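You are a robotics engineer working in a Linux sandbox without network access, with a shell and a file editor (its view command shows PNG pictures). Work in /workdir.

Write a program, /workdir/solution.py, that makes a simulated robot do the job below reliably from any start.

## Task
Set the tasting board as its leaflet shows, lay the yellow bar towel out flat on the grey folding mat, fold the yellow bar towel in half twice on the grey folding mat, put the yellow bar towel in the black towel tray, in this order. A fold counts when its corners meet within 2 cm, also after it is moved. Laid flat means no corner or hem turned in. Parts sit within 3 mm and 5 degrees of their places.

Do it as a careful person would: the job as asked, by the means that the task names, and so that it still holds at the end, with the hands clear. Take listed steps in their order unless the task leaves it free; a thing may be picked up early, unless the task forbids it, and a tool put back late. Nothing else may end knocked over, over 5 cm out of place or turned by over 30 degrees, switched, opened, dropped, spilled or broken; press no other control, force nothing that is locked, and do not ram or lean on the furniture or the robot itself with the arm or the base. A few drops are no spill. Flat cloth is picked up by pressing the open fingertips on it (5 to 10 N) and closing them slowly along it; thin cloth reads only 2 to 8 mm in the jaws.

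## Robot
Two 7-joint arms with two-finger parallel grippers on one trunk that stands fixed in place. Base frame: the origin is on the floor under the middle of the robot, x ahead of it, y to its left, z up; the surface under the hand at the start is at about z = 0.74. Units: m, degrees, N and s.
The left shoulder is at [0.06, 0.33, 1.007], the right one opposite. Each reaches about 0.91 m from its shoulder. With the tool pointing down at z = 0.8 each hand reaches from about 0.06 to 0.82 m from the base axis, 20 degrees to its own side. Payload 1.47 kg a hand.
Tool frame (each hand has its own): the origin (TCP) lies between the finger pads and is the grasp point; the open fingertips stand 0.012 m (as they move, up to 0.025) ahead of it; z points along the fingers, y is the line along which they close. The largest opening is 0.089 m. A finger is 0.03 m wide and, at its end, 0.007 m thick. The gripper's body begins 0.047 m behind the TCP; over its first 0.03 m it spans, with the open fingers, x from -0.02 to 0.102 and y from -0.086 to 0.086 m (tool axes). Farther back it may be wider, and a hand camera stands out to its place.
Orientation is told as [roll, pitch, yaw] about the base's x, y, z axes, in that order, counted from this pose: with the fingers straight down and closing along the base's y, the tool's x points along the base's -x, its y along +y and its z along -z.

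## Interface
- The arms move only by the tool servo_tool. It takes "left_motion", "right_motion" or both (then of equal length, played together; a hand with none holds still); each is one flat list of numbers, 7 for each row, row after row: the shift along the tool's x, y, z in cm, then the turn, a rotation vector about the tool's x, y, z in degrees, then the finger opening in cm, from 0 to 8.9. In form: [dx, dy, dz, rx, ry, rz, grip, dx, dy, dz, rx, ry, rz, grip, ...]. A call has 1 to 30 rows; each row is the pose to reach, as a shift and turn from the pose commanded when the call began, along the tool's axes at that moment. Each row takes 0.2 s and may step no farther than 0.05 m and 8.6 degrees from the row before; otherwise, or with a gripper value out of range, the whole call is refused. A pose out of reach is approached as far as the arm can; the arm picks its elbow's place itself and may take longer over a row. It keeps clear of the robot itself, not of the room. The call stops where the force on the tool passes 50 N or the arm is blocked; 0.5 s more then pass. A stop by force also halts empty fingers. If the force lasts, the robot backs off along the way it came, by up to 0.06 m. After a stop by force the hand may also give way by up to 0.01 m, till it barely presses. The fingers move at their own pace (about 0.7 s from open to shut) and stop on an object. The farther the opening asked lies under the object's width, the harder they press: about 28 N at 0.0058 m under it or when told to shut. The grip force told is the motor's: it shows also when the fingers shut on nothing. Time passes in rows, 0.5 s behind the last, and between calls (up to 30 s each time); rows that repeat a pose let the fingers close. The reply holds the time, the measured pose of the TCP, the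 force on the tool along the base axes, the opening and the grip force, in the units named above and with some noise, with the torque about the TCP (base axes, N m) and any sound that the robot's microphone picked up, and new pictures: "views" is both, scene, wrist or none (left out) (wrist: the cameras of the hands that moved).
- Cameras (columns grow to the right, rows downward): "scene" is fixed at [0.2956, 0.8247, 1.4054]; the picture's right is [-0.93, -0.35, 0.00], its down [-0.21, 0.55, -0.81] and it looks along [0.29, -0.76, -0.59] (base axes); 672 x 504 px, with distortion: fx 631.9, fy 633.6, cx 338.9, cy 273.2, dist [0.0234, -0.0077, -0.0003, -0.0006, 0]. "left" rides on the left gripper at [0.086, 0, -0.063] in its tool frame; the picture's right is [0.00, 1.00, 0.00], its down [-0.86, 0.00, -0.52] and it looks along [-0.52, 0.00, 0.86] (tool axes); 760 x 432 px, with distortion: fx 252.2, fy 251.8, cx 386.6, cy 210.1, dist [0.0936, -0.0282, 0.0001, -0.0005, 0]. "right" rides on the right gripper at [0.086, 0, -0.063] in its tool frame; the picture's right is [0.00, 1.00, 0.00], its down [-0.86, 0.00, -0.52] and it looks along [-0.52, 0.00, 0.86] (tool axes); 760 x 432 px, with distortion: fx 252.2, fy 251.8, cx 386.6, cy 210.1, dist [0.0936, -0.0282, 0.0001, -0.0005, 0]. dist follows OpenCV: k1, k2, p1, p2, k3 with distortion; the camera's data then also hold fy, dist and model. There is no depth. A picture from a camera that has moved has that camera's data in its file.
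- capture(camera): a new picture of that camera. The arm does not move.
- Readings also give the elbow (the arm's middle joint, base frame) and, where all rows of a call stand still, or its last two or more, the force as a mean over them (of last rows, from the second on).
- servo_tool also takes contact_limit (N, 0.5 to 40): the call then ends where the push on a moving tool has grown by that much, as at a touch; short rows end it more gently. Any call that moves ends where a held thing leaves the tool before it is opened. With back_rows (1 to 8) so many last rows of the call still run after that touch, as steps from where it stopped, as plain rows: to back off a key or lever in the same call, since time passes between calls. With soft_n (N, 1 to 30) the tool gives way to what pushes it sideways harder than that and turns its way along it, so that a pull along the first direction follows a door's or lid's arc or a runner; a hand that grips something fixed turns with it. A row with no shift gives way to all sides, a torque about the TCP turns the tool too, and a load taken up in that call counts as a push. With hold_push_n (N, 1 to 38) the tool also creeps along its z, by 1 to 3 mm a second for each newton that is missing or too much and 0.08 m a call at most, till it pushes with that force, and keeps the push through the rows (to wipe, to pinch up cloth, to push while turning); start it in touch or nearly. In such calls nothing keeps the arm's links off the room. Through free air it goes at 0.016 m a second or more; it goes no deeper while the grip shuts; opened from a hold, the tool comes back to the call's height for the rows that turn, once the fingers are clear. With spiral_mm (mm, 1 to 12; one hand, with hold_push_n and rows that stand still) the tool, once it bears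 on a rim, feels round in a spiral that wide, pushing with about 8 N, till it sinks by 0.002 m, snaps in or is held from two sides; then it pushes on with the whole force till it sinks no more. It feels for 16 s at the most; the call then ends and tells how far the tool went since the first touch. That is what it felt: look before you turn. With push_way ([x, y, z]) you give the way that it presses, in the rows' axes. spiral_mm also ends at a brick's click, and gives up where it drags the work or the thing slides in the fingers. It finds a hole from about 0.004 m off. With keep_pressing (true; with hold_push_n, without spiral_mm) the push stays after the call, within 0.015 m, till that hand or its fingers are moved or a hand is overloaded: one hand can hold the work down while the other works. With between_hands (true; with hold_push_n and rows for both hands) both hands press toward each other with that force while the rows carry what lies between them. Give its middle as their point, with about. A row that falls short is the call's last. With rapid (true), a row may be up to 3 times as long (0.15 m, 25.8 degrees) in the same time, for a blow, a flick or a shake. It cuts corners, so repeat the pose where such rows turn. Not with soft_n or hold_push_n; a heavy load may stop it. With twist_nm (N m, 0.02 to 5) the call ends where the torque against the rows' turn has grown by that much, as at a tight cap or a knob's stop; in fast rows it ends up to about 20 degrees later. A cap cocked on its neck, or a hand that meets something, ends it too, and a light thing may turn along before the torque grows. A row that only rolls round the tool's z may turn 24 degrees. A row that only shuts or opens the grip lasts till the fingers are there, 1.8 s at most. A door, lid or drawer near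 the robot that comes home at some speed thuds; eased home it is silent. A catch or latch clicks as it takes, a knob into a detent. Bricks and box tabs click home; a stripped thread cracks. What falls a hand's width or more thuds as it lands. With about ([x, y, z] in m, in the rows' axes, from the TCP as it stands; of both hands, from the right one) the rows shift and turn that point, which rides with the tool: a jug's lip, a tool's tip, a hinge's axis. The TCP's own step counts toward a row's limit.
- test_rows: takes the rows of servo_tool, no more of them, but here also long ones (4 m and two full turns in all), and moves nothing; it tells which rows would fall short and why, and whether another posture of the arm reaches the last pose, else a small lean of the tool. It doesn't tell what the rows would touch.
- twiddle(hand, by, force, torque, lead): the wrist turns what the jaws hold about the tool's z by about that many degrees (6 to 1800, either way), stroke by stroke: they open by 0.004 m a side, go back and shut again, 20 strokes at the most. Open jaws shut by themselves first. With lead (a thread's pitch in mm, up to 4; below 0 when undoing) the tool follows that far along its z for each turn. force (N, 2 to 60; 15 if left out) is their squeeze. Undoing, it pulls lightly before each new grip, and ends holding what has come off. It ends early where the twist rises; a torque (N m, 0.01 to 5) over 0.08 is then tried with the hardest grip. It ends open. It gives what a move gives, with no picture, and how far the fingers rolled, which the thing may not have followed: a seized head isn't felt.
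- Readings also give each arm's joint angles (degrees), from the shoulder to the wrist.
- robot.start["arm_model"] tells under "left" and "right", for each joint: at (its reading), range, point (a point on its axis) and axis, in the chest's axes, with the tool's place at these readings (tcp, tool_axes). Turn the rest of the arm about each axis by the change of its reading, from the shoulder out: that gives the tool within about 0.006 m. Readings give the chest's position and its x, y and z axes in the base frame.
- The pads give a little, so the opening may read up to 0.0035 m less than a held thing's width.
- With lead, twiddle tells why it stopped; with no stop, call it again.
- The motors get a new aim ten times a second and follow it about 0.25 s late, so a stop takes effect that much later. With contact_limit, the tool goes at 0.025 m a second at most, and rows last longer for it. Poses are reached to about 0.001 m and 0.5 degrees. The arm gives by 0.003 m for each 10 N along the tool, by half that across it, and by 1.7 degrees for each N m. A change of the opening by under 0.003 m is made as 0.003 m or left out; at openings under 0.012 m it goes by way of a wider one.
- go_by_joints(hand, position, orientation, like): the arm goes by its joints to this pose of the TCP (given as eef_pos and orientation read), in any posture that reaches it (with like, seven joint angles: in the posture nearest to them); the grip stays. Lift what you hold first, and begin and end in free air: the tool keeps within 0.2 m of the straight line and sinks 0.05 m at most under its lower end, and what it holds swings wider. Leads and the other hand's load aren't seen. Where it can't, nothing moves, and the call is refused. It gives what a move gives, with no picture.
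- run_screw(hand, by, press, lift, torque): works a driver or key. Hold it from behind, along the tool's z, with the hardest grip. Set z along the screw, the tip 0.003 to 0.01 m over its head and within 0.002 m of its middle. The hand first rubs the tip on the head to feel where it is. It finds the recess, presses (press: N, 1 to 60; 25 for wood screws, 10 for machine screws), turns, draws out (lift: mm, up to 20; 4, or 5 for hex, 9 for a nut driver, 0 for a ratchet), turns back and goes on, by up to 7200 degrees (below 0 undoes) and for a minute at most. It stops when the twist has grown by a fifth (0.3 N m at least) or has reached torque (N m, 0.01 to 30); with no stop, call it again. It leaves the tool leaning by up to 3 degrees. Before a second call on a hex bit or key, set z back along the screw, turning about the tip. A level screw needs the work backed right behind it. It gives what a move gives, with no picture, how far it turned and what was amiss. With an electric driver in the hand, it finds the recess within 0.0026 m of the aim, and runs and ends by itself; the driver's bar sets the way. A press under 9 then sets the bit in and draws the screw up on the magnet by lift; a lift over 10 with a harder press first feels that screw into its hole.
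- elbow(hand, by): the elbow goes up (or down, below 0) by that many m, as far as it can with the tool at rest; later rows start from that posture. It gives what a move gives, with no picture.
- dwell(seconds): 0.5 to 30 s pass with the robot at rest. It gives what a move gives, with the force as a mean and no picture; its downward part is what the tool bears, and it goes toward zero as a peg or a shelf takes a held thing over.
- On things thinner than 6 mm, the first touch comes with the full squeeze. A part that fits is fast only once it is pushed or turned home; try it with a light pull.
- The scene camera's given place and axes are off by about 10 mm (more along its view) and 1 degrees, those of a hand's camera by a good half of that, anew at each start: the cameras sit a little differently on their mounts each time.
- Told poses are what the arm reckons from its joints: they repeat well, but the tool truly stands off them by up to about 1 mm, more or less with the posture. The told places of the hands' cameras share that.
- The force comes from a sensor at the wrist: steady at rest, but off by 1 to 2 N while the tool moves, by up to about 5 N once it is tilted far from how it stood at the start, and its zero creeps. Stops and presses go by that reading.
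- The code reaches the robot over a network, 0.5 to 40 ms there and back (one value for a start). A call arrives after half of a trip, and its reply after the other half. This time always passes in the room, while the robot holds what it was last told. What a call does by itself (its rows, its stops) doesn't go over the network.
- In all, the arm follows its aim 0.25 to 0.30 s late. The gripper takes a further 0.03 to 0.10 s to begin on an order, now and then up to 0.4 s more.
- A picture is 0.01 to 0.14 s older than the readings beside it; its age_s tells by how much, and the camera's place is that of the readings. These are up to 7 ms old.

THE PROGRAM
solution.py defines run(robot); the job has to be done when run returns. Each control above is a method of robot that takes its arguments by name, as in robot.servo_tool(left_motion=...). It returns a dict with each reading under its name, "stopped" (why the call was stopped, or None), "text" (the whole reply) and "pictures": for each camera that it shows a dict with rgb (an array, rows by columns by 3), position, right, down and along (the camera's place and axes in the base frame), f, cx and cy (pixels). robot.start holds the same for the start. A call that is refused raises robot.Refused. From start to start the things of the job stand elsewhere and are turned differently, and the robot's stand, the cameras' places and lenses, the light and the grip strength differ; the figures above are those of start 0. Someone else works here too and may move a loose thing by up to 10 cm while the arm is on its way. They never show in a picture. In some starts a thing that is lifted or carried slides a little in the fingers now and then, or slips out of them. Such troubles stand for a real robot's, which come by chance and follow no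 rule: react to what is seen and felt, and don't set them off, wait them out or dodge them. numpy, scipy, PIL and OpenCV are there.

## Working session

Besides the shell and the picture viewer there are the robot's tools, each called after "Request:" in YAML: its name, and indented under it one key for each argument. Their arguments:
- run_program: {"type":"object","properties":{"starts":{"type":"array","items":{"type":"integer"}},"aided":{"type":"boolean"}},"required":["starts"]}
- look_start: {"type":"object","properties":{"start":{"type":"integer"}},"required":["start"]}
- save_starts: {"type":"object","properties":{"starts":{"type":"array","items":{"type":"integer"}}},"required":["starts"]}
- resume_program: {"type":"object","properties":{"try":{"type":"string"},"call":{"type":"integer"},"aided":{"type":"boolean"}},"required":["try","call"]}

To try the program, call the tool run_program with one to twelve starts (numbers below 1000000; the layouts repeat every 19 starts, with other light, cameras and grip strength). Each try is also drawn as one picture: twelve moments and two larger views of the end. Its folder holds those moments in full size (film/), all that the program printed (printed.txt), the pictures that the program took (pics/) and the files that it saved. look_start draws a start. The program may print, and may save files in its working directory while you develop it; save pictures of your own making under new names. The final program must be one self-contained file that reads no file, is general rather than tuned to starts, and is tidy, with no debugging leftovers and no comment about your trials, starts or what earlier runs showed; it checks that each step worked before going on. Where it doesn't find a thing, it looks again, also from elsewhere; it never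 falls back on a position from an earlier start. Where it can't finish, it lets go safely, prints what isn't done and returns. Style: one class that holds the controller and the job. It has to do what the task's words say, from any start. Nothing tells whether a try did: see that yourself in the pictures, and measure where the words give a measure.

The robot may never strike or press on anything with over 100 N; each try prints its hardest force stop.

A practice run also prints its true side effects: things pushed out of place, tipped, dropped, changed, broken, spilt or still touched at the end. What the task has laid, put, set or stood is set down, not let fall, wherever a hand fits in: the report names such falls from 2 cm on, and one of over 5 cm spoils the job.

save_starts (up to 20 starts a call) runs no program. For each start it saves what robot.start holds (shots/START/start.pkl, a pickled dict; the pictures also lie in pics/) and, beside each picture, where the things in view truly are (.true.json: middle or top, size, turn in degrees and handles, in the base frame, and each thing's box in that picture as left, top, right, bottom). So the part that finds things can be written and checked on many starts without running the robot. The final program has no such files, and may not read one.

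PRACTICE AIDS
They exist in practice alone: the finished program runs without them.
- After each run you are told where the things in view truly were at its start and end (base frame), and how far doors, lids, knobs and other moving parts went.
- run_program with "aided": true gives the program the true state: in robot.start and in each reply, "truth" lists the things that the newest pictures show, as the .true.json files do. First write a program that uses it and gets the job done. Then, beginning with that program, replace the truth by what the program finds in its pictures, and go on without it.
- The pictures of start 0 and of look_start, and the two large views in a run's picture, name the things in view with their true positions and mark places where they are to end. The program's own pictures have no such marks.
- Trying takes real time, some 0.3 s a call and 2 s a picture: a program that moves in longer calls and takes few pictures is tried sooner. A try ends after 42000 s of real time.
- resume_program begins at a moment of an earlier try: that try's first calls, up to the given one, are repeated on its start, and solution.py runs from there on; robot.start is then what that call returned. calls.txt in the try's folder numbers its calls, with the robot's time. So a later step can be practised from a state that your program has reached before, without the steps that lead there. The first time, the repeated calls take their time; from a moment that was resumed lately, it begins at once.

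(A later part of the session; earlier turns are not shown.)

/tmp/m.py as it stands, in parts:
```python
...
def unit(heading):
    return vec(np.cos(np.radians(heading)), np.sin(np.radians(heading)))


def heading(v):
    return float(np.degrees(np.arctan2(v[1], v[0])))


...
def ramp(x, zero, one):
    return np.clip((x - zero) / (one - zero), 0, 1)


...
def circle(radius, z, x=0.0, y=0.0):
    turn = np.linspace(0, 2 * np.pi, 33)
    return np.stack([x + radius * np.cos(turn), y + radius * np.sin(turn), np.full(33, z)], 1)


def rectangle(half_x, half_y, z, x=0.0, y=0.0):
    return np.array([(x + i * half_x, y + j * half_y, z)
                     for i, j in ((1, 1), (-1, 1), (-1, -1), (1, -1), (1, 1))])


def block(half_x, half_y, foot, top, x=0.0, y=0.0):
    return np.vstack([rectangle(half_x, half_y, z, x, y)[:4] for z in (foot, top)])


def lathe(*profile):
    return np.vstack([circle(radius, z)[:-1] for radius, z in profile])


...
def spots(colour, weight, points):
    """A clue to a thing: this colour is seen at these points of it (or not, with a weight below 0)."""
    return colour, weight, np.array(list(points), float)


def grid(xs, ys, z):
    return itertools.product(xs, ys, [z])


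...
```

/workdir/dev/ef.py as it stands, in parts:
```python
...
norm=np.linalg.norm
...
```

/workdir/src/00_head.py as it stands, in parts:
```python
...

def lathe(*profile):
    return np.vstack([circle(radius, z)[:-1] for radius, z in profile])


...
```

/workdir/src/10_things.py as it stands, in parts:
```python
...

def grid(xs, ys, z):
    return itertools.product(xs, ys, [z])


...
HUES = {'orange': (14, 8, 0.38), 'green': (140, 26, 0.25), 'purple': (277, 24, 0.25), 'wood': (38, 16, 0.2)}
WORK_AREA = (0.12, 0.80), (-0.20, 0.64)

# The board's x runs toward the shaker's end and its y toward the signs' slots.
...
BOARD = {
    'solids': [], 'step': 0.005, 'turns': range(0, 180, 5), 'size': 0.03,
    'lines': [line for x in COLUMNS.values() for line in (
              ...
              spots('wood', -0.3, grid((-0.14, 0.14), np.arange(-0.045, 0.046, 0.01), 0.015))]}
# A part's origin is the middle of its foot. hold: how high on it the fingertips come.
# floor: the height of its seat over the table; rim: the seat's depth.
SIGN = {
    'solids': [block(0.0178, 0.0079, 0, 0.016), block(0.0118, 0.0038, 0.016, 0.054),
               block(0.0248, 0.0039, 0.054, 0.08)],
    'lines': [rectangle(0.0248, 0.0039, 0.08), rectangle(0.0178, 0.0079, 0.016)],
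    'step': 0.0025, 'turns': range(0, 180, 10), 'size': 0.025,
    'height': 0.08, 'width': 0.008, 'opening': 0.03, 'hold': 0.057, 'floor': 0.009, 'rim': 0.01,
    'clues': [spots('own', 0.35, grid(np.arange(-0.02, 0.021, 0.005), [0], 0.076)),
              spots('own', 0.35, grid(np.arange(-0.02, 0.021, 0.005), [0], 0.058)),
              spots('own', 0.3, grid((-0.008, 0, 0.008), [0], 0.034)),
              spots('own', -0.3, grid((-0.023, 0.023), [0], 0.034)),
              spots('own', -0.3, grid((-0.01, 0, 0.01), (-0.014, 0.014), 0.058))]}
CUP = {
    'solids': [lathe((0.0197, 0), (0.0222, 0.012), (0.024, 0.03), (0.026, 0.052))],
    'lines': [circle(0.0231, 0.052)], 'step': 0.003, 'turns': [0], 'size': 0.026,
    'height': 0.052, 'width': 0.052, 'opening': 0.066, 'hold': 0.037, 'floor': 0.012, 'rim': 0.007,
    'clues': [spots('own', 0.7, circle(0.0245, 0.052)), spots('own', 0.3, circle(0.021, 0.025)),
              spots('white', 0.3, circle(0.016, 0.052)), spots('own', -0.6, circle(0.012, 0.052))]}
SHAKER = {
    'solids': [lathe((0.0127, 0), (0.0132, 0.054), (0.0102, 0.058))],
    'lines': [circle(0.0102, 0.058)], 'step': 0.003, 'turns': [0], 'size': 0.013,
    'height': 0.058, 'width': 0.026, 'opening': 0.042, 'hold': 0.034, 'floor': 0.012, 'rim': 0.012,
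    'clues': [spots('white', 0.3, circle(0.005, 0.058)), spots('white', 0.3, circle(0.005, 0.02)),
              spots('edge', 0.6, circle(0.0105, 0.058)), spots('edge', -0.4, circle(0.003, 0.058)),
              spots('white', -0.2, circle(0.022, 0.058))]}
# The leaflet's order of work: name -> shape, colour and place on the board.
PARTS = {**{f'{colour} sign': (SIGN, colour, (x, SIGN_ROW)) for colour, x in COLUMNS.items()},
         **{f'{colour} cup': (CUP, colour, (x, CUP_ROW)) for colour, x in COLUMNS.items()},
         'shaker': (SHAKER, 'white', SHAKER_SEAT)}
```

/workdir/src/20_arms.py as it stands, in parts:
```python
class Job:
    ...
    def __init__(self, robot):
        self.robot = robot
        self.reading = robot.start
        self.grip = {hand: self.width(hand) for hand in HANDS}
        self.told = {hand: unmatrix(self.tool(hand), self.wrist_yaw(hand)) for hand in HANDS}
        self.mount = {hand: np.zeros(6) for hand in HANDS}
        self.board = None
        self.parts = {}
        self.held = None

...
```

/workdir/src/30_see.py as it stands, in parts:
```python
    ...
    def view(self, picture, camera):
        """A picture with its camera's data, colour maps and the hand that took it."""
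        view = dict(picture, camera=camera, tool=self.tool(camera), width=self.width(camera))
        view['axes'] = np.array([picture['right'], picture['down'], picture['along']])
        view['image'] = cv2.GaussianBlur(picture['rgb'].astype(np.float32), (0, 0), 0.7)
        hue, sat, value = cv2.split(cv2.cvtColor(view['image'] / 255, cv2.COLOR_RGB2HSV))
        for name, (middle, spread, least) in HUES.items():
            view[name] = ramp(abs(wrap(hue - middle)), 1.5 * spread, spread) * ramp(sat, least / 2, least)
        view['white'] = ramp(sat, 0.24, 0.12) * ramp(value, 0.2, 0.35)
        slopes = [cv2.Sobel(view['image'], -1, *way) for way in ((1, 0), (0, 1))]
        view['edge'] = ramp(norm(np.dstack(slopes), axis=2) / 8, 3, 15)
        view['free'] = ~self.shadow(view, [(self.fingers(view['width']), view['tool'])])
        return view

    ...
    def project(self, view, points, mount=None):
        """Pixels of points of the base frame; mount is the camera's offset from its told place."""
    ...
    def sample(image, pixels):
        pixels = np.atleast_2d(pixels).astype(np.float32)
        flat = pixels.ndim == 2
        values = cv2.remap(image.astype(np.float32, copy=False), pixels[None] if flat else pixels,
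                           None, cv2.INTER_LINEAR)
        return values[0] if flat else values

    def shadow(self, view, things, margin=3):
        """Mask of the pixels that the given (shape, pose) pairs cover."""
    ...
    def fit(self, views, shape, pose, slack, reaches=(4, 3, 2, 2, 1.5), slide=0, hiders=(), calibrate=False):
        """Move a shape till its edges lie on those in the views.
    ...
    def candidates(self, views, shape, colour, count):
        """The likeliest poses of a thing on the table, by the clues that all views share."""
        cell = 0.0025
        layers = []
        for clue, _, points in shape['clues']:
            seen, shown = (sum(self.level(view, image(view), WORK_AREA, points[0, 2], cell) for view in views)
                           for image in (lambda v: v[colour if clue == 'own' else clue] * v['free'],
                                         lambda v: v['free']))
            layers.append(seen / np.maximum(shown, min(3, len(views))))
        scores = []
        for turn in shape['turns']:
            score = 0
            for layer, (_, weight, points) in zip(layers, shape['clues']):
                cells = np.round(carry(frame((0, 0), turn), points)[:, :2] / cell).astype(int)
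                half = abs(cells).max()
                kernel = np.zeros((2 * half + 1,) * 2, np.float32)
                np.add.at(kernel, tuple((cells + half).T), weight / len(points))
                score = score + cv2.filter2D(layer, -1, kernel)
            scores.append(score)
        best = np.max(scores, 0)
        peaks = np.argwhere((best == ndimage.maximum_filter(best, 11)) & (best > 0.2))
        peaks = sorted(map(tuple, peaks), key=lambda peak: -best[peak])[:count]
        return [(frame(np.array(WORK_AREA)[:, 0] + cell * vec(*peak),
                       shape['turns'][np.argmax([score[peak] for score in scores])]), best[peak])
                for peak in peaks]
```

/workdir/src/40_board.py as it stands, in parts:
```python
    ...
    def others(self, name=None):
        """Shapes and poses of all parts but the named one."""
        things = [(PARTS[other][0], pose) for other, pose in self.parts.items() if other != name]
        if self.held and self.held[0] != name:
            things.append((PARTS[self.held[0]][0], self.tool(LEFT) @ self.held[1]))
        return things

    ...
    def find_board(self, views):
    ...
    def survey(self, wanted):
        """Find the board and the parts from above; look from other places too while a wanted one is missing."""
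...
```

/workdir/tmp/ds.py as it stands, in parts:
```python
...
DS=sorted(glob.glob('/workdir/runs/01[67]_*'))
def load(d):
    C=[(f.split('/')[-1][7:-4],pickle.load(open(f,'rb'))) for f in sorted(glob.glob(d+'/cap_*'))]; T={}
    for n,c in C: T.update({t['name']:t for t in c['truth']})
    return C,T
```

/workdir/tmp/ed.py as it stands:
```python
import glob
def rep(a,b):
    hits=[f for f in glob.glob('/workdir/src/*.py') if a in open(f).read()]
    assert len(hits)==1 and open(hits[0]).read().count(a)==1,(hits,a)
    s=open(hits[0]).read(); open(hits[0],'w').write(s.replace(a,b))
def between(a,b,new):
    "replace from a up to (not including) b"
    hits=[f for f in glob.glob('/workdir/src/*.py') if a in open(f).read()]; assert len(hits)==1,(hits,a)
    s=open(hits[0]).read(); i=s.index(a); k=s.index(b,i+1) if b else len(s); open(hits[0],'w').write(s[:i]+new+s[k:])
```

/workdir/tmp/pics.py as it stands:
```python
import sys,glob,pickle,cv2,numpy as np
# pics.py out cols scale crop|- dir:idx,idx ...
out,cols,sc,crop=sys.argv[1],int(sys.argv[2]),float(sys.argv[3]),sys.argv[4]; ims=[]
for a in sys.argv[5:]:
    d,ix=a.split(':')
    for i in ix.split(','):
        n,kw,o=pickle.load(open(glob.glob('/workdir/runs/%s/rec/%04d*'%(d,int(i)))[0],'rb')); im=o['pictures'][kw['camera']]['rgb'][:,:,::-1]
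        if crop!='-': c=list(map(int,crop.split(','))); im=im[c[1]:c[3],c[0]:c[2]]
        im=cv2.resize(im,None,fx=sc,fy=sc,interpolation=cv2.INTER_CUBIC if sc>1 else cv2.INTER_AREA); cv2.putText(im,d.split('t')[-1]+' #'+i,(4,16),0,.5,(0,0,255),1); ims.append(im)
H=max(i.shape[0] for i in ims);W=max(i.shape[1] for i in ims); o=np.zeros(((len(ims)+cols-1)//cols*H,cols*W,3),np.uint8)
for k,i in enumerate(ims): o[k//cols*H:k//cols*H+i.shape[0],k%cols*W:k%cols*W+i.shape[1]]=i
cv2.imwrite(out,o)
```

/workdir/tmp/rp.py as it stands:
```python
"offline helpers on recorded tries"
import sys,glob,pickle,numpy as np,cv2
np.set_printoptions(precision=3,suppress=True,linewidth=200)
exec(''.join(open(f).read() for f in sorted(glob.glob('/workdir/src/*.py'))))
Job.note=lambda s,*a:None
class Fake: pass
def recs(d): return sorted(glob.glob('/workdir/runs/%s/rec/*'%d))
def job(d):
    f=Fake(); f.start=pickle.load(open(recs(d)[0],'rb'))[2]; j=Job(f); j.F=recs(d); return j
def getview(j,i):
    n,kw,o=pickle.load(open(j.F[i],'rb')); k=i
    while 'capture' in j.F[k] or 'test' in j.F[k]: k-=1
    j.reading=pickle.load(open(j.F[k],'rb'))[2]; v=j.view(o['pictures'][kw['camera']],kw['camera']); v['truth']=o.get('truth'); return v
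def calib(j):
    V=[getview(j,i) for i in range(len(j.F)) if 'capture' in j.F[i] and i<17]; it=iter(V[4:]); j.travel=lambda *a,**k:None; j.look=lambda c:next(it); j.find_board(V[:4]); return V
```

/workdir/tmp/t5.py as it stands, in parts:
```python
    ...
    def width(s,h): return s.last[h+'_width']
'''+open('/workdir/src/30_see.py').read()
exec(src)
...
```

View /workdir/tmp/a.png

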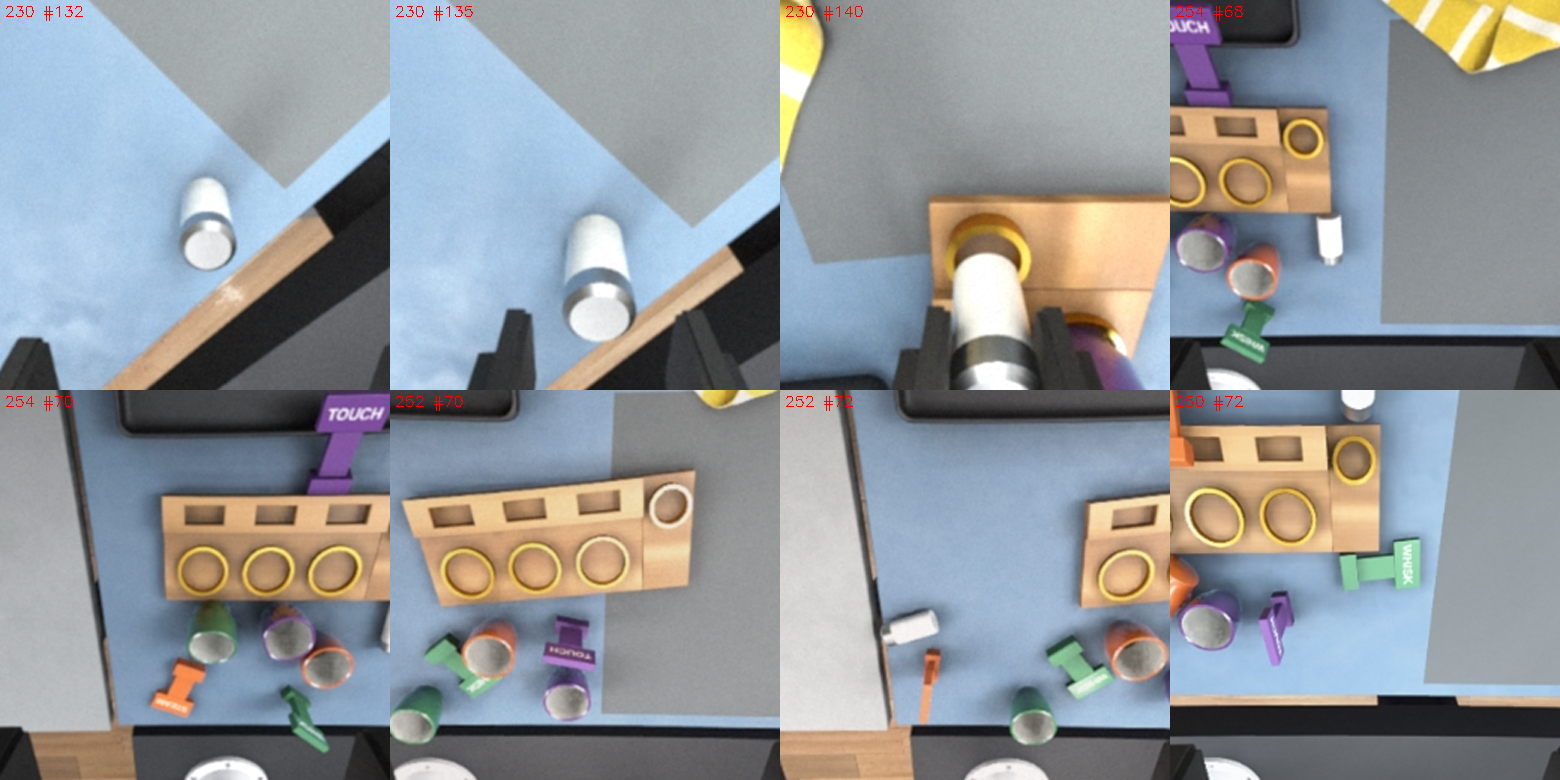

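```bash
cd /workdir/tmp; python - <<'E'
s=open('rp.py').read()
s=s[:s.index('def calib')]+'''def calib(j):
    it=(getview(j,i) for i in range(len(j.F)) if 'capture' in j.F[i]); j.travel=lambda *a,**k:None; j.look=lambda c:next(it); j.survey([])
'''
open('rp.py','w').write(s)
E
python t9.py | tail -9; grep -n "look" ../runs/022_start254/log.txt | head -14 | tr '\n' ' '
```

```text
254 orange sign  0.83 err [ 0. -1.  3.] tilt 91/94 | 0.73 err [ 0. -1.  1.] tilt 94/94 0.3s
254 purple sign  0.84 err [0. 0. 4.] tilt 66/62 | 0.64 err [-1. -1.  1.] tilt 63/62 0.3s
254 green cup    0.56 err [ 2. -1.  3.] tilt 27/20 | 0.51 err [ 2. -1.  0.] tilt 27/20 0.4s
254 shaker       0.90 err [-4. -0.  5.] tilt 88/89 | 0.73 err [-1. -1.  0.] tilt 90/89 0.5s
255 orange sign  0.38 err [3. 3. 0.] tilt 76/73 | 0.62 err [-0. -1. -0.] tilt 72/73 0.4s
255 purple sign  0.53 err [179.  36. 761.] tilt 30/139 | 0.26 err [181.  36. 761.] tilt 34/139 0.3s
255 green cup    0.65 err [ 8.  1. 20.] tilt 71/74 | 0.25 err [ 7.  0. 14.] tilt 73/74 0.4s
255 purple cup   0.62 err [-1. -3.  4.] tilt 69/74 | 0.59 err [-1. -1.  1.] tilt 72/74 0.4s
255 shaker       0.59 err [-241. -298.   33.] tilt 109/89 | 0.43 err [-241. -298.   34.] tilt 101/89 0.5s
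1:#5 look left [[0.566, 0.121, 0.741], [0.628, -0.02, 0.743], [0.617, -0.151, 0.744], [0.56, 0.055, 0.742]] 0.765 0.44 2:#7 look left [[0.566, 0.121, 0.741], [0.628, -0.02, 0.743], [0.617, -0.151, 0.744], [0.56, 0.055, 0.742]] 0.765 0.44 3:#9 look left [[0.566, 0.121, 0.741], [0.628, -0.02, 0.743], [0.617, -0.151, 0.744], [0.56, 0.055, 0.742]] 0.765 0.44 4:#11 look left [[0.566, 0.121, 0.741], [0.628, -0.02, 0.743], [0.617, -0.151, 0.744], [0.56, 0.055, 0.742]] 0.765 0.44 5:#13 look left [[0.566, 0.121, 0.741], [0.628, -0.02, 0.743], [0.617, -0.151, 0.744], [0.56, 0.055, 0.742]] 0.765 0.44 6:#15 look left [[0.566, 0.121, 0.741], [0.628, -0.02, 0.743], [0.617, -0.151, 0.744], [0.56, 0.055, 0.742]] 0.765 0.44 7:#17 look left [[0.566, 0.121, 0.741], [0.628, -0.02, 0.743], [0.617, -0.151, 0.744], [0.56, 0.055, 0.742]] 0.765 0.44 8:#20 look left [[0.566, 0.121, 0.741], [0.628, -0.02, 0.743], [0.617, -0.151, 0.744], [0.56, 0.055, 0.742]] 0.765 0.44 10:#23 look left [[0.566, 0.121, 0.741], [0.628, -0.02, 0.743], [0.617, -0.151, 0.744], [0.56, 0.055, 0.742]] 0.765 0.44 13:#31 look left [[0.566, 0.121, 0.741], [0.628, -0.02, 0.743], [0.617, -0.151, 0.744], [0.56, 0.055, 0.742]] 0.765 0.44 15:#34 look left [[0.566, 0.121, 0.741], [0.628, -0.02, 0.743], [0.617, -0.151, 0.744], [0.56, 0.055, 0.742]] 0.765 0.44 18:#42 look left [[0.566, 0.121, 0.741], [0.628, -0.02, 0.743], [0.617, -0.151, 0.744], [0.56, 0.055, 0.742]] 0.765 0.44 20:#45 look left [[0.566, 0.121, 0.741], [0.628, -0.02, 0.743], [0.617, -0.151, 0.744], [0.56, 0.055, 0.742]] 0.765 0.44 23:#53 look left [[0.566, 0.121, 0.741], [0.628, -0.02, 0.743], [0.617, -0.151, 0.744], [0.56, 0.055, 0.742]] 0.765 0.44 
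```

View /workdir/tmp/a.png

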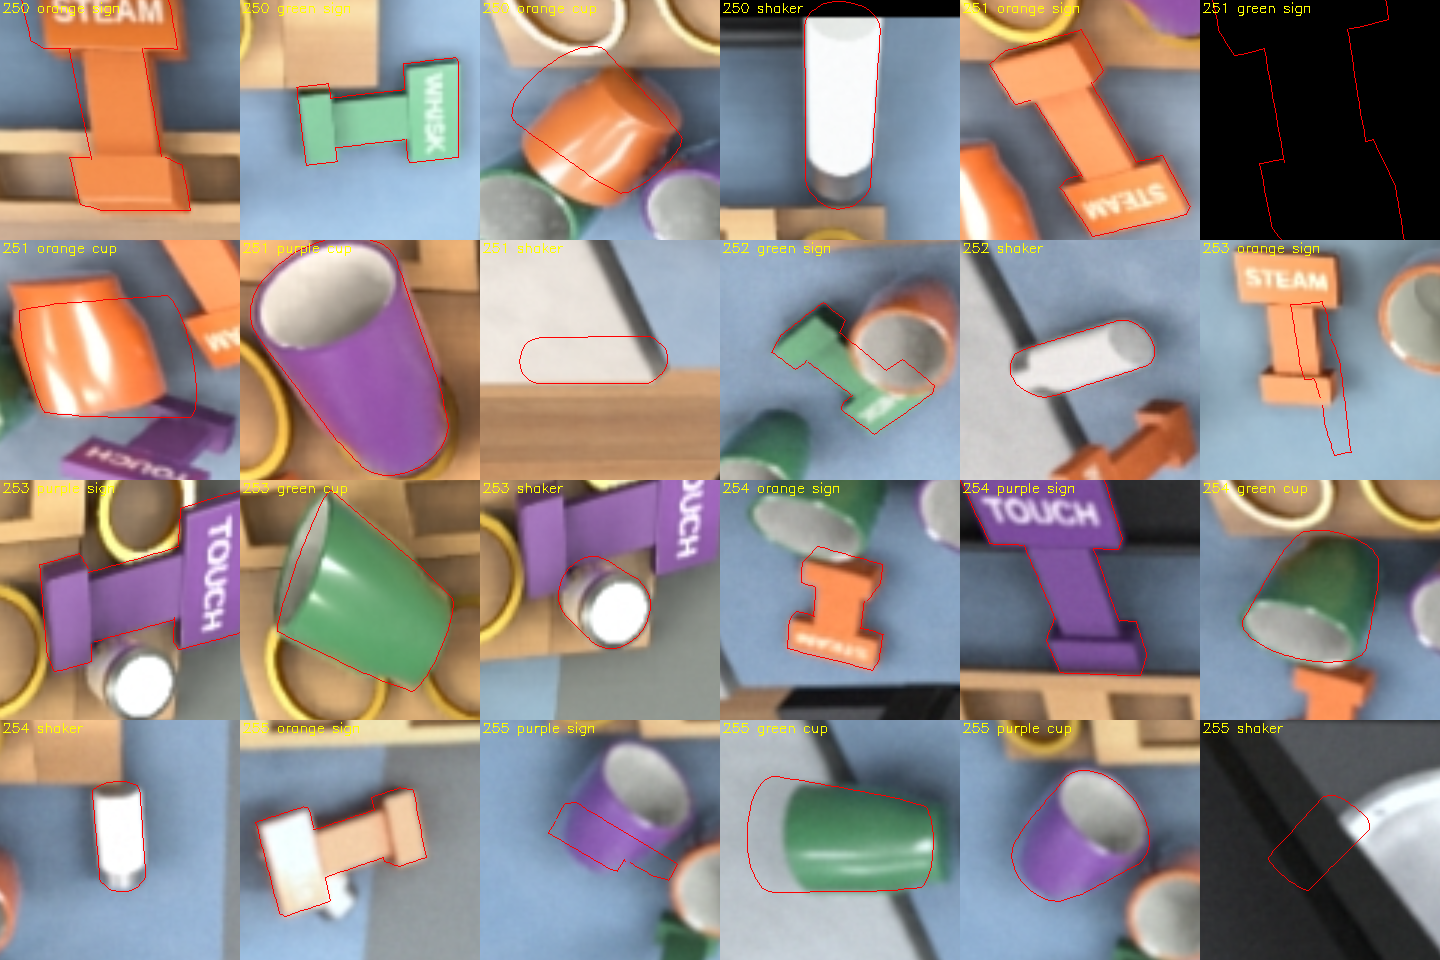

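```bash
cd /workdir/tmp; cat ds.py; cat t7.py; python pics.py a.png 2 1 - 017_start203:$(python - <<'E'
import glob
F=sorted(glob.glob('/workdir/runs/017_start203/rec/*capture*')); print(','.join(str(int(f.split('/')[-1][:4])) for f in F[:8]))
E
)
```

```text
import sys; sys.path.insert(0,'/workdir/dev')
from ef import *
np.set_printoptions(precision=4,suppress=True,linewidth=200)
DS=sorted(glob.glob('/workdir/runs/01[67]_*'))
def load(d):
    C=[(f.split('/')[-1][7:-4],pickle.load(open(f,'rb'))) for f in sorted(glob.glob(d+'/cap_*'))]; T={}
    for n,c in C: T.update({t['name']:t for t in c['truth']})
    return C,T
from rp import *
from ds import load,DS
def tname(n): return 'cocoa shaker' if n=='shaker' else n.replace(' sign',' name sign').replace(' cup',' tasting cup')
for d in DS[::2]:
    C,T=load(d); f=Fake(); f.start=C[0][1]['state']; j=Job(f); V=[]
    for n,c in C:
        if n in('SL','board'): j.reading=c['state']; V.append(j.view(c,LEFT))
    it=iter(V[4:]); j.travel=lambda *a,**k:None; j.look=lambda c:next(it); j.find_board(V[:4]); o=d[-3:]
    for n in PARTS:
        p=j.find_part(V[:4],n); o+=' | '+('MISS' if p is None else '%.1f %.2f'%(norm(p[:2,3]-T[tname(n)]['centre'][:2])*1000,j.fit_part(V[:4],n,p)[1]))
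    print(o)Traceback (most recent call last):
  File "/workdir/tmp/pics.py", line 7, in <module>
    n,kw,o=pickle.load(open(glob.glob('/workdir/runs/%s/rec/%04d*'%(d,int(i)))[0],'rb')); im=o['pictures'][kw['camera']]['rgb'][:,:,::-1]
                                                                      ~~~^^^
ValueError: invalid literal for int() with base 10: ''
```

View /workdir/tmp/a.png

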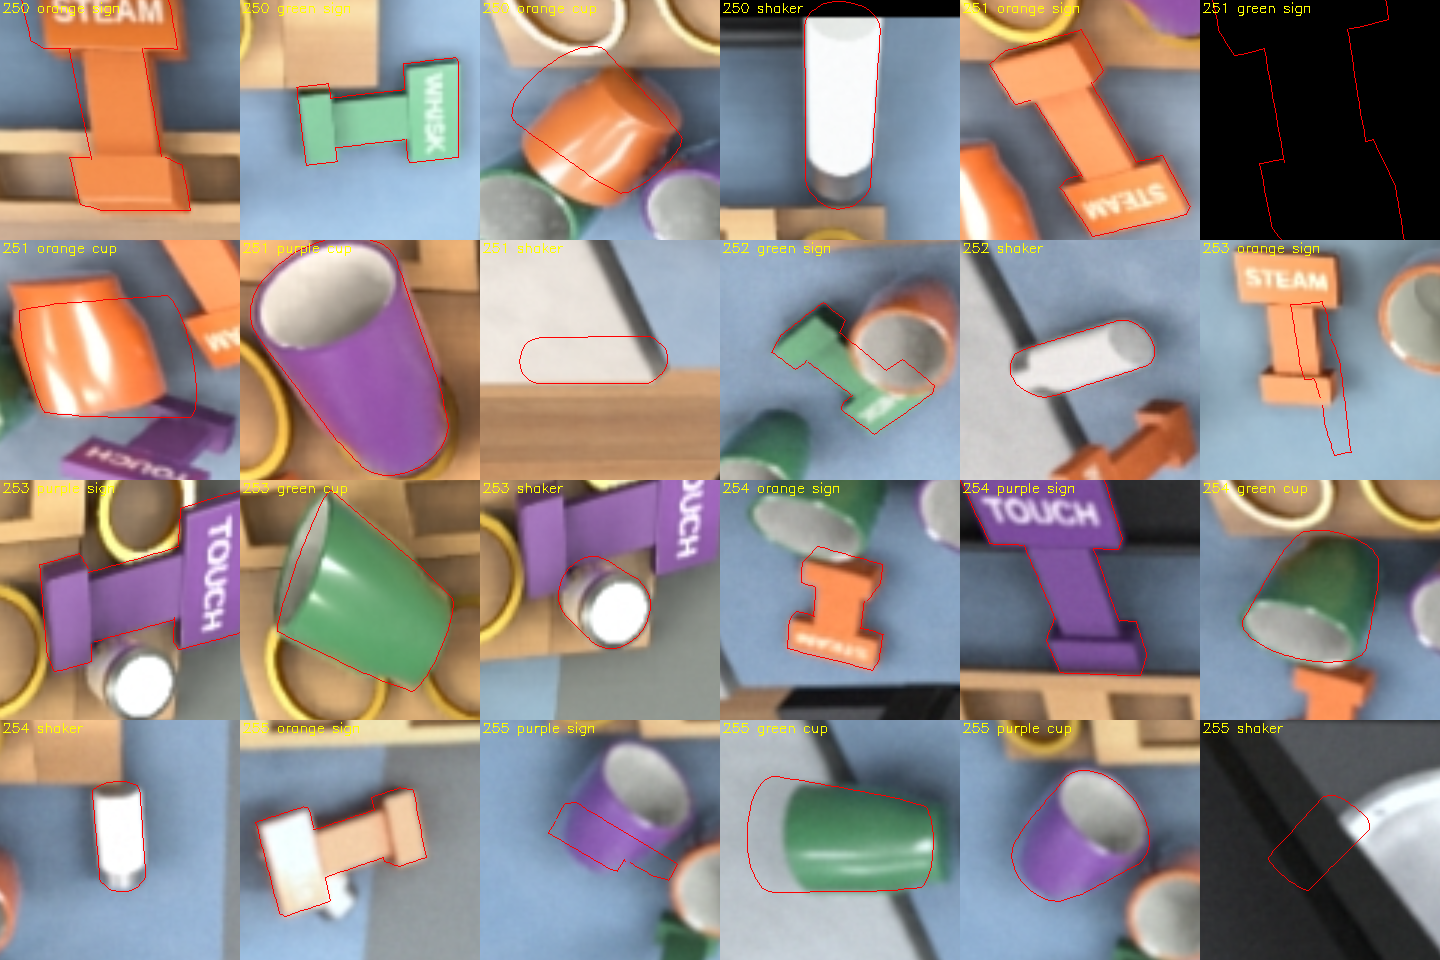

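```bash
cd /workdir/tmp; python - <<'E'
from ds import *
C,T=load([d for d in DS if d.endswith('205')][0]); print([n for n,c in C])
ims=[cv2.resize(c['rgb'][:,:,::-1],None,fx=.7,fy=.7,interpolation=cv2.INTER_AREA) for n,c in C if n in('SL','SR')]
ims.append(ims[0]*0); cv2.imwrite('a.png',np.vstack([np.hstack(ims[i:i+3]) for i in (0,3,6)]))
E
```

```text
['SL', 'SR', 'SL', 'SR', 'SL', 'SR', 'SL', 'SR', 'board', 'board', 'board', 'orange_tasting_cup', 'orange_name_sign', 'green_tasting_cup', 'green_name_sign', 'purple_tasting_cup', 'purple_name_sign', 'cocoa_shaker']
```

View /workdir/tmp/a.png

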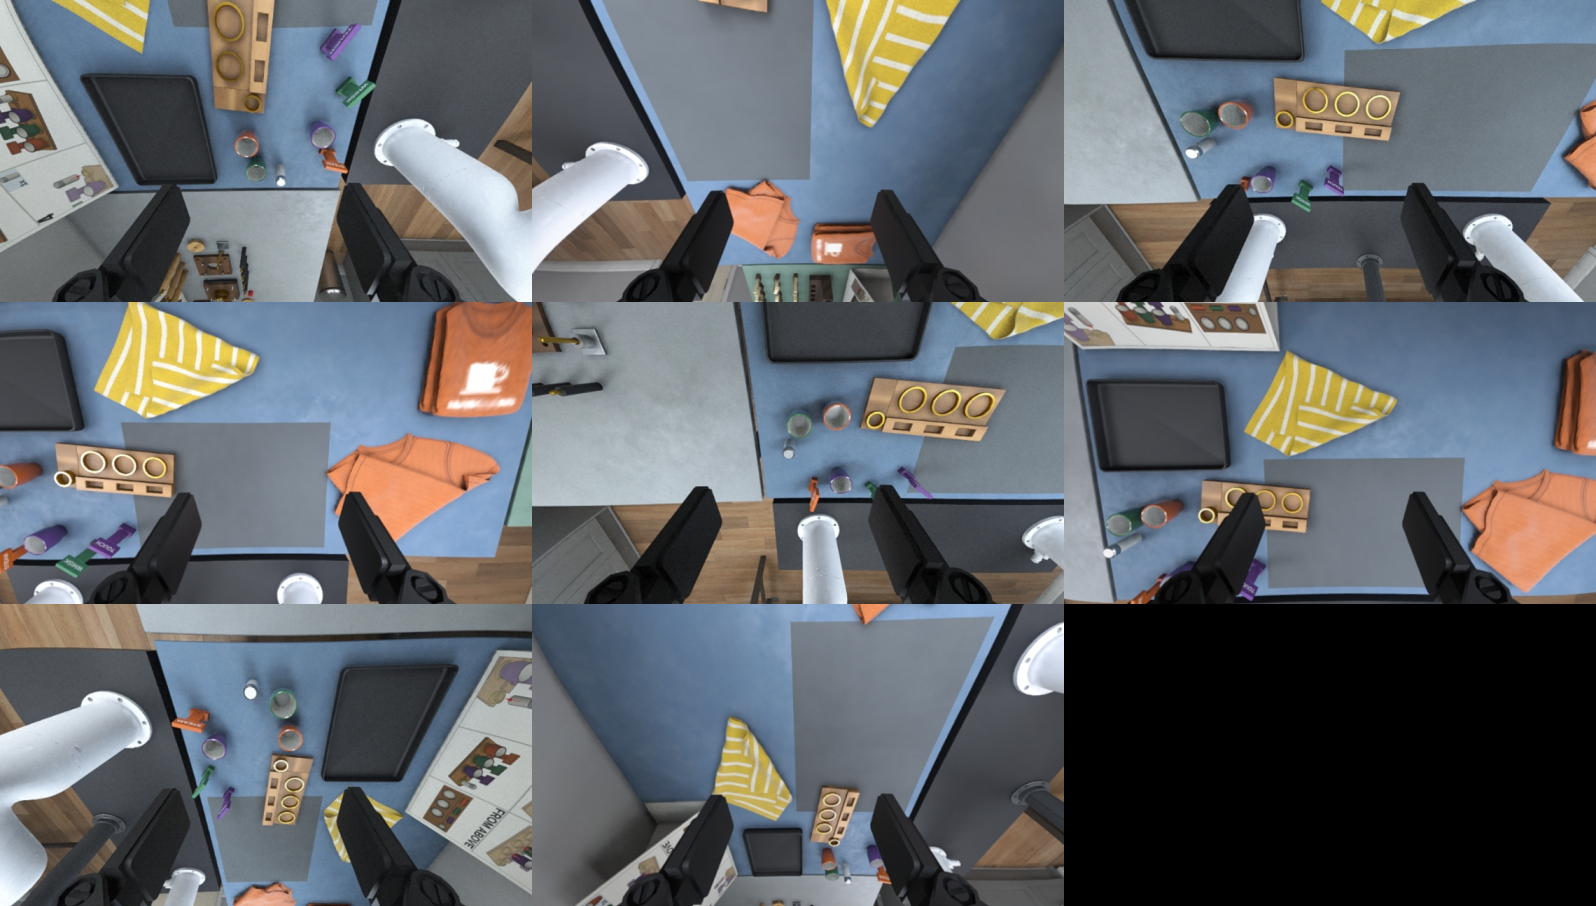

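```bash
cd /workdir/tmp; cat > e.py <<'E'
from ed import *
rep('''def grid(xs, ys, z):
    return itertools.product(xs, ys, [z])
''','''def grid(xs, ys, *zs):
    return itertools.product(xs, ys, zs)


def border(half_x, half_y, z):
    """Points along the sides of a rectangle."""
    shares = np.linspace(-0.9, 0.9, 15)
    return [*grid((-half_x, half_x), shares * half_y, z), *grid(shares * half_x, (-half_y, half_y), z)]
''')
rep('''def lathe(*profile):
    return np.vstack([circle(radius, z)[:-1] for radius, z in profile])
''','''def lathe(*profile, every=1):
    return np.vstack([circle(radius, z)[:-1:every] for radius, z in profile])
''')
rep("WORK_AREA = (0.12, 0.80), (-0.20, 0.64)\n","""PARTS_AREA = (0.12, 0.84), (-0.30, 0.64)
TABLE_AREA = (0.10, 1.0), (-0.75, 0.70)

MAT = {
    'solids': [], 'lines': [rectangle(0.17, 0.245, 0)], 'step': 0.01, 'turns': range(-45, 46, 3),
    'area': TABLE_AREA, 'cell': 0.005,
    'clues': [spots('grey', 1, border(0.158, 0.233, 0)), spots('grey', -1, border(0.182, 0.257, 0))]}
TRAY = {
    'solids': [], 'lines': [rectangle(0.1, 0.135, 0.025)], 'step': 0.01, 'turns': range(-90, 90, 4),
    'area': TABLE_AREA, 'cell': 0.005,
    'clues': [spots('dark', 1, border(0.088, 0.123, 0.012)), spots('dark', -1, border(0.115, 0.15, 0.012))]}
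""")
rep("'turns': range(0, 180, 5), 'size': 0.03,","'turns': range(0, 180, 5), 'area': PARTS_AREA, 'cell': 0.0025,")
between("# A part's origin","# The leaflet's order",'''# A part's origin is the middle of its foot. hold: how high on it the fingertips come.
# floor: the height of its seat over the table; rim: the seat's depth.
# clues find it standing, body in any pose. waists: heights at which it is taken
# when it lies, with its width there; depth: how far the fingertips then pass its axis.
SIGN = {
    'solids': [block(0.0178, 0.0079, 0, 0.016), block(0.0118, 0.0038, 0.016, 0.054),
               block(0.0248, 0.0039, 0.054, 0.08)],
    'lines': [rectangle(0.0248, 0.0039, 0.08), rectangle(0.0178, 0.0079, 0.016)],
    'step': 0.0025, 'turns': range(0, 180, 10), 'area': PARTS_AREA, 'cell': 0.0025,
    'height': 0.08, 'width': 0.008, 'hold': 0.057, 'floor': 0.009, 'rim': 0.01,
    'waists': [(0.067, 0.0496), (0.035, 0.0236), (0.008, 0.0356)], 'depth': 0.007,
    'clues': [spots('own', 0.35, grid(np.arange(-0.02, 0.021, 0.005), [0], 0.076)),
              spots('own', 0.35, grid(np.arange(-0.02, 0.021, 0.005), [0], 0.058)),
              spots('own', 0.3, grid((-0.008, 0, 0.008), [0], 0.034)),
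              spots('own', -0.3, grid((-0.023, 0.023), [0], 0.034)),
              spots('own', -0.3, grid((-0.01, 0, 0.01), (-0.014, 0.014), 0.058))],
    'body': [spots('own', 0.4, grid((-0.021, -0.007, 0.007, 0.021), [0], 0.058, 0.076)),
             spots('own', 0.25, grid((-0.008, 0.008), [0], 0.022, 0.034, 0.046)),
             spots('own', 0.35, block(0.014, 0.004, 0.004, 0.012)),
             spots('own', -0.3, grid((-0.02, 0.02), [0], 0.025, 0.035, 0.045)),
             spots('own', -0.15, grid((-0.012, 0.012), [0], -0.007, 0.086)),
             spots('own', -0.15, grid((-0.03, 0.03), [0], 0.008, 0.067)),
             spots('own', -0.2, grid((-0.008, 0.008), (-0.014, 0.014), 0.03, 0.07))]}
CUP = {
    'solids': [lathe((0.0197, 0), (0.0222, 0.012), (0.024, 0.03), (0.026, 0.052))],
    'lines': [circle(0.0231, 0.052)], 'step': 0.003, 'turns': [0], 'area': PARTS_AREA, 'cell': 0.0025,
    'height': 0.052, 'width': 0.052, 'hold': 0.037, 'floor': 0.012, 'rim': 0.007,
    'waists': [(0.032, 0.05), (0.015, 0.047)], 'depth': 0.016,
    'clues': [spots('own', 0.7, circle(0.0245, 0.052)), spots('own', 0.3, circle(0.021, 0.025)),
              spots('white', 0.3, circle(0.016, 0.052)), spots('own', -0.6, circle(0.012, 0.052))],
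    'body': [spots('own', 0.9, lathe((0.017, 0.003), (0.021, 0.018), (0.022, 0.034), (0.0245, 0.049), every=4)),
             spots('own', -0.6, lathe((0.012, -0.006), (0.026, 0), (0.03, 0.025), (0.031, 0.054), every=4)),
             spots('white', 0.15, lathe((0.013, 0.05), every=4)), spots('own', -0.15, lathe((0.013, 0.056), every=4))]}
SHAKER = {
    'solids': [lathe((0.0127, 0), (0.0132, 0.054), (0.0102, 0.058))],
    'lines': [circle(0.0102, 0.058)], 'step': 0.003, 'turns': [0], 'area': PARTS_AREA, 'cell': 0.0025,
    'height': 0.058, 'width': 0.026, 'hold': 0.034, 'floor': 0.012, 'rim': 0.012,
    'waists': [(0.034, 0.026), (0.015, 0.026)], 'depth': 0.012,
    'clues': [spots('white', 0.3, circle(0.005, 0.058)), spots('white', 0.3, circle(0.005, 0.02)),
              spots('edge', 0.6, circle(0.0105, 0.058)), spots('edge', -0.4, circle(0.003, 0.058)),
              spots('white', -0.2, circle(0.022, 0.058))],
    'body': [spots('pale', 1, lathe((0.009, 0.004), (0.009, 0.022), (0.009, 0.04), every=4)),
             spots('pale', -0.8, lathe((0.009, -0.006), (0.02, 0.004), (0.02, 0.022), (0.02, 0.04), every=4)),
             spots('pale', -0.2, lathe((0.011, 0.051), every=4)),
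             spots('edge', 0.3, lathe((0.011, 0.051), (0.009, 0.058), every=4))]}
''')
rep('''        for name, (middle, spread, least) in HUES.items():''','''        hue -= 8 * ramp(value, 0.92, 1) * (hue < 36)    # Glare turns orange toward yellow.
        for name, (middle, spread, least) in HUES.items():''')
rep('''        slopes = [cv2.Sobel''','''        weakest = view['image'].min(2)
        view['pale'] = view['white'] * ramp(weakest / np.percentile(weakest, 99.8), 0.4, 0.9)
        view['grey'] = ramp(sat, 0.4, 0)
        view['dark'] = ramp(value / np.percentile(value, 70), 0.9, 0.4)
        slopes = [cv2.Sobel''')
rep("        cell = 0.0025\n        layers","        area, cell = shape['area'], shape['cell']\n        layers")
rep("image(view), WORK_AREA,","image(view), area,")
rep("np.array(WORK_AREA)","np.array(area)")
rep("(best > 0.2))","(best > 0.1))")
open('/workdir/src/30_see.py','a').write('''
    def search(self, views, name, area):
        """Find a part in whatever pose it rests: a swarm of poses drifts toward those that suit its clues.

        Returns the pose and the share of its edges that were found.
        """
        def amount(clue, points):
            seen = sum(self.sample(layer, self.project(view, points)) for view, layer in zip(views, layers[clue]))
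            return seen[..., 0] / np.maximum(seen[..., 1], 2)

        def swarm(places):
            turns = Rotation.from_quat(self.dice.normal(size=(len(places), 4)))
            for spread in np.geomspace(1, 0.06, 14):
                axes = turns.as_matrix()
                feet = places - axes[:, :, 2] * shape['height'] / 2
                lowest = (np.vstack(shape['solids']) @ axes[:, 2].T + feet[:, 2]).min(0) - TABLE
                score = sum(weight * amount(clue, feet[:, None] + points @ axes.transpose(0, 2, 1)).mean(1)
                            for clue, weight, points in shape['body'])
                score -= 30 * np.maximum(abs(lowest - 0.01) - 0.011, 0) + 0.3 * (axes[:, 2, 2] < -0.8)
                order = np.argsort(-score)
                kept = np.repeat(order[:150], 8)
                noise = self.dice.normal(0, spread, (len(kept), 6))
                noise[::8] = 0
                places, turns = places[kept] + 0.008 * noise[:, :3], turns[kept] * Rotation.from_rotvec(0.4 * noise[:, 3:])
            pose = np.eye(4)
            pose[:3, :3], pose[:3, 3] = axes[order[0]], feet[order[0]]
            return pose, score[order[0]]

        shape, colour, _ = PARTS[name]
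        frees = [view['free'] & ~self.shadow(view, self.others(name), 0) for view in views]
        layers = {clue: [np.dstack([view[colour if clue == 'own' else clue] * free, free]) for view, free in zip(views, frees)]
                  for clue, _, _ in shape['body']}
        main = shape['body'][0][0]
        places = self.dice.uniform(*np.array([*area, (TABLE + 0.004, TABLE + 0.05)]).T, (300, 300, 3))
        around = np.mean([amount(main, places + (*0.04 * unit(way), 0)) for way in range(0, 360, 90)], 0)
        places = places.reshape(-1, 3)[np.argsort((around - amount(main, places)).ravel())[:400]]
        found = []
        for _ in range(8):
            near = places[norm(places - places[0], axis=1) < 0.04]
            pose, score = swarm(near[self.dice.integers(len(near), size=3000)])
            pose, share = self.fit(views, {**shape, 'lines': []}, pose, (0.003, 0.003, 0.003, 5, 5, 5 * (shape is SIGN)),
                                   hiders=self.others(name))
            found.append((score * share, pose, share))
            places = places[np.argsort(norm(places - places[0], axis=1) < 0.015, kind='stable')]
        return max(found, key=lambda entry: entry[0])[1:]

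    def find_flat(self, views, shape, calibrate=False):
        """The pose of the mat or the tray, or None."""
        for pose, _ in self.candidates(views, shape, None, 1):
            pose, share = self.fit(views, shape, pose, (0.02, 0.02, 0, 0, 0, 5), slide=6, hiders=self.others(),
                                   reaches=(6, 4, 3, 2, 2), calibrate=calibrate)
            self.note('flat', share, _)
            if share > 0.25:
                return pose
        return None
''')
rep("        self.board = None\n","        self.dice = np.random.default_rng(0)\n        self.board = self.mat = None\n")
E
python e.py; cat > t10.py <<'E'
from rp import *
from ds import load,DS
Job.note=lambda s,*a:print('   %.2f %.2f'%a[1:],end=' ')
for d in DS:
    C,T=load(d); f=Fake(); f.start=C[0][1]['state']; j=Job(f); V=[];R=[]
    for n,c in C:
        j.reading=c['state']
        if n in('SL','board'): V.append(j.view(c,LEFT))
        if n=='SR': R.append(j.view(c,RIGHT))
    it=iter(V[4:]); j.travel=lambda *a,**k:None; j.look=lambda c:next(it); j.find_board(V[:4]); print(d[-3:],end=' ')
    for views,shape,cal,t in((R,MAT,True,T['grey folding mat']['top']),(V[:4],MAT,False,T['grey folding mat']['top']),(V[:4],TRAY,False,T['black towel tray inside']['top'])):
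        p=j.find_flat(views,shape,cal); print(None if p is None else ((p[:2,3]-t[:2])*1000).round(1),'' if p is None else '%.1f'%heading(p[:2,0]),end=' |')
    B=j.board; p,s=j.fit(R,BOARD,B,(0.01,0.01,0,0,0,3)); print(((p-B)[:2,3]*1000).round(1),'%.2f'%s,(j.mount[RIGHT]*1000).round(0))
E
python t10.py
```

```text
190    0.73 0.33 [-9.6 -9.6] 0.1 |   0.64 0.41 [-28.2 885.3] 0.0 |   0.70 0.40 [-1.2 -0.2] -0.1 |[-2.  -0.9] 0.22 [ -3.  -1. -11.   7.  -4.  -0.]
191    0.88 0.45 [ 0.2 -0.4] 0.0 |   0.56 0.29 [-27.3 884.4] -0.1 |   0.79 0.47 [-1.3 -2.6] -0.0 |[-0.1  0.5] 0.96 [ 2. -1. -3.  2.  1.  5.]
192    0.25 0.26 [-12.  -10.6] 0.4 |   0.55 0.26 [-28.6 885.6] 0.0 |   0.72 0.48 [-1.4 -1.3] 0.0 |[-2.  -0.7] 0.33 [56.  5.  7. -8. 18.  8.]
193    0.90 0.42 [-0.6  0.7] 0.0 |   0.62 0.29 [-18.9   0.2] 0.0 |   0.67 0.50 [-1.8  0.3] -0.1 |[-0.6  1. ] 0.91 [12.  8.  1. -1.  2. -7.]
194    0.95 0.47 [-0.2  1.2] 0.1 |   0.65 0.48 [-29.3 885.2] 0.0 |   0.59 0.43 [-2.1 -2.1] -0.0 |[-0.7  2. ] 0.88 [-3.  8.  7.  1.  0.  6.]
195    0.88 0.39 [0.8 0.2] -0.1 |   0.83 0.36 [0.1 0.8] -0.1 |   0.74 0.60 [-0.2  1.2] -0.0 |[0.8 0. ] 0.90 [-7. -1.  0.  1. -4. -3.]
196    0.72 0.39 [-9.9 -9. ] 0.2 |   0.62 0.49 [-28.  885.8] -0.1 |   0.61 0.42 [-1.9 -2.4] -0.0 |[-2.7 -1. ] 0.19 [-7.  7. -3.  6.  3.  1.]
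197    0.85 0.43 [ 1.3 -0.7] -0.1 |   0.84 0.39 [ 0.8 -0.9] 0.1 |   0.74 0.62 [-0.2  0.6] 0.1 |[1.3 0.1] 0.93 [-2.  3. 14. -1. -4. -3.]
198    0.93 0.27 [ 0.6 -0. ] -0.0 |   0.53 0.35 [-27.3 885.3] -0.0 |   0.72 0.57 [-0.5 -1.9] 0.0 |[-0.3  0.5] 0.89 [-8. -1. -5.  5.  5.  2.]
199    0.79 0.42 [-0.6  0.1] -0.0 |   0.27 0.40 [-24.  715.5] 1.7 |   0.25 0.50 [ 32.2 -36.7] -89.8 |[-0.8  0.9] 0.90 [-2.  2. -9. -0. -1. -5.]
200    0.91 0.34 [ 0.4 -0.5] 0.1 |   0.92 0.35 [0.2 0.2] 0.0 |   0.82 0.55 [-1.2  0.4] 0.0 |[-0.1 -0.6] 0.90 [-8.  3.  7. -2.  7.  0.]
201    0.22 0.27 None  |   0.86 0.42 [0.4 0.5] 0.0 |   0.70 0.55 [-1.5  0.3] 0.1 |[ 3.9 -1.8] 0.39 [-9. 12. -3. -6. -5.  9.]
202    0.86 0.45 [ 1.1 -1.8] 0.0 |   0.79 0.35 [-0.2  0.1] 0.0 |   0.59 0.60 [-1. -2.] 0.0 |[ 0.9 -2.3] 0.86 [ 8.  3.  1. -1. -3.  2.]
203    0.87 0.44 [ 0.1 -0.4] 0.0 |   0.84 0.41 [0.4 0.5] 0.0 |   0.65 0.59 [-1.6 -1.2] -0.0 |[-0.2 -0.8] 0.87 [-2. -2. -4.  2.  1. -1.]
204    0.57 0.40 [5.7 6.6] 0.0 |   0.49 0.34 [-26.7 885.3] -0.0 |   0.77 0.54 [-0.3 -1.1] 0.1 |[4.3 1.8] 0.60 [-0. 13.  0.  1. -4.  7.]
205    0.92 0.40 [0.3 0.1] 0.0 |   0.87 0.34 [ 0.3 -0.4] -0.0 |   0.65 0.63 [-0.1 -3.1] -0.0 |[-0.6  1. ] 0.93 [-7. -2.  5.  2. -2. -5.]
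206    0.30 0.24 [-23.6  36.1] 0.4 |   0.53 0.25 [-28. 886.] -0.0 |   0.03 0.41 None  |[-3.4  2.5] 0.64 [ 5. -0. -4.  7. -1.  2.]
207    0.93 0.46 [-0.7  0.7] 0.1 |   0.86 0.30 [-0.6 -0.1] -0.0 |   0.79 0.48 [-2.1 -0.7] 0.0 |[-0.7  1.4] 0.85 [-12.   2. -13.   1.   1.   5.]
208    0.90 0.45 [-0.4  0.4] 0.1 |   0.78 0.41 [-2.5  0.1] -0.1 |   0.61 0.56 [-3.1 -0.2] -0.1 |[0.1 0.6] 0.91 [-2.  2. -4.  4. -2.  3.]
```

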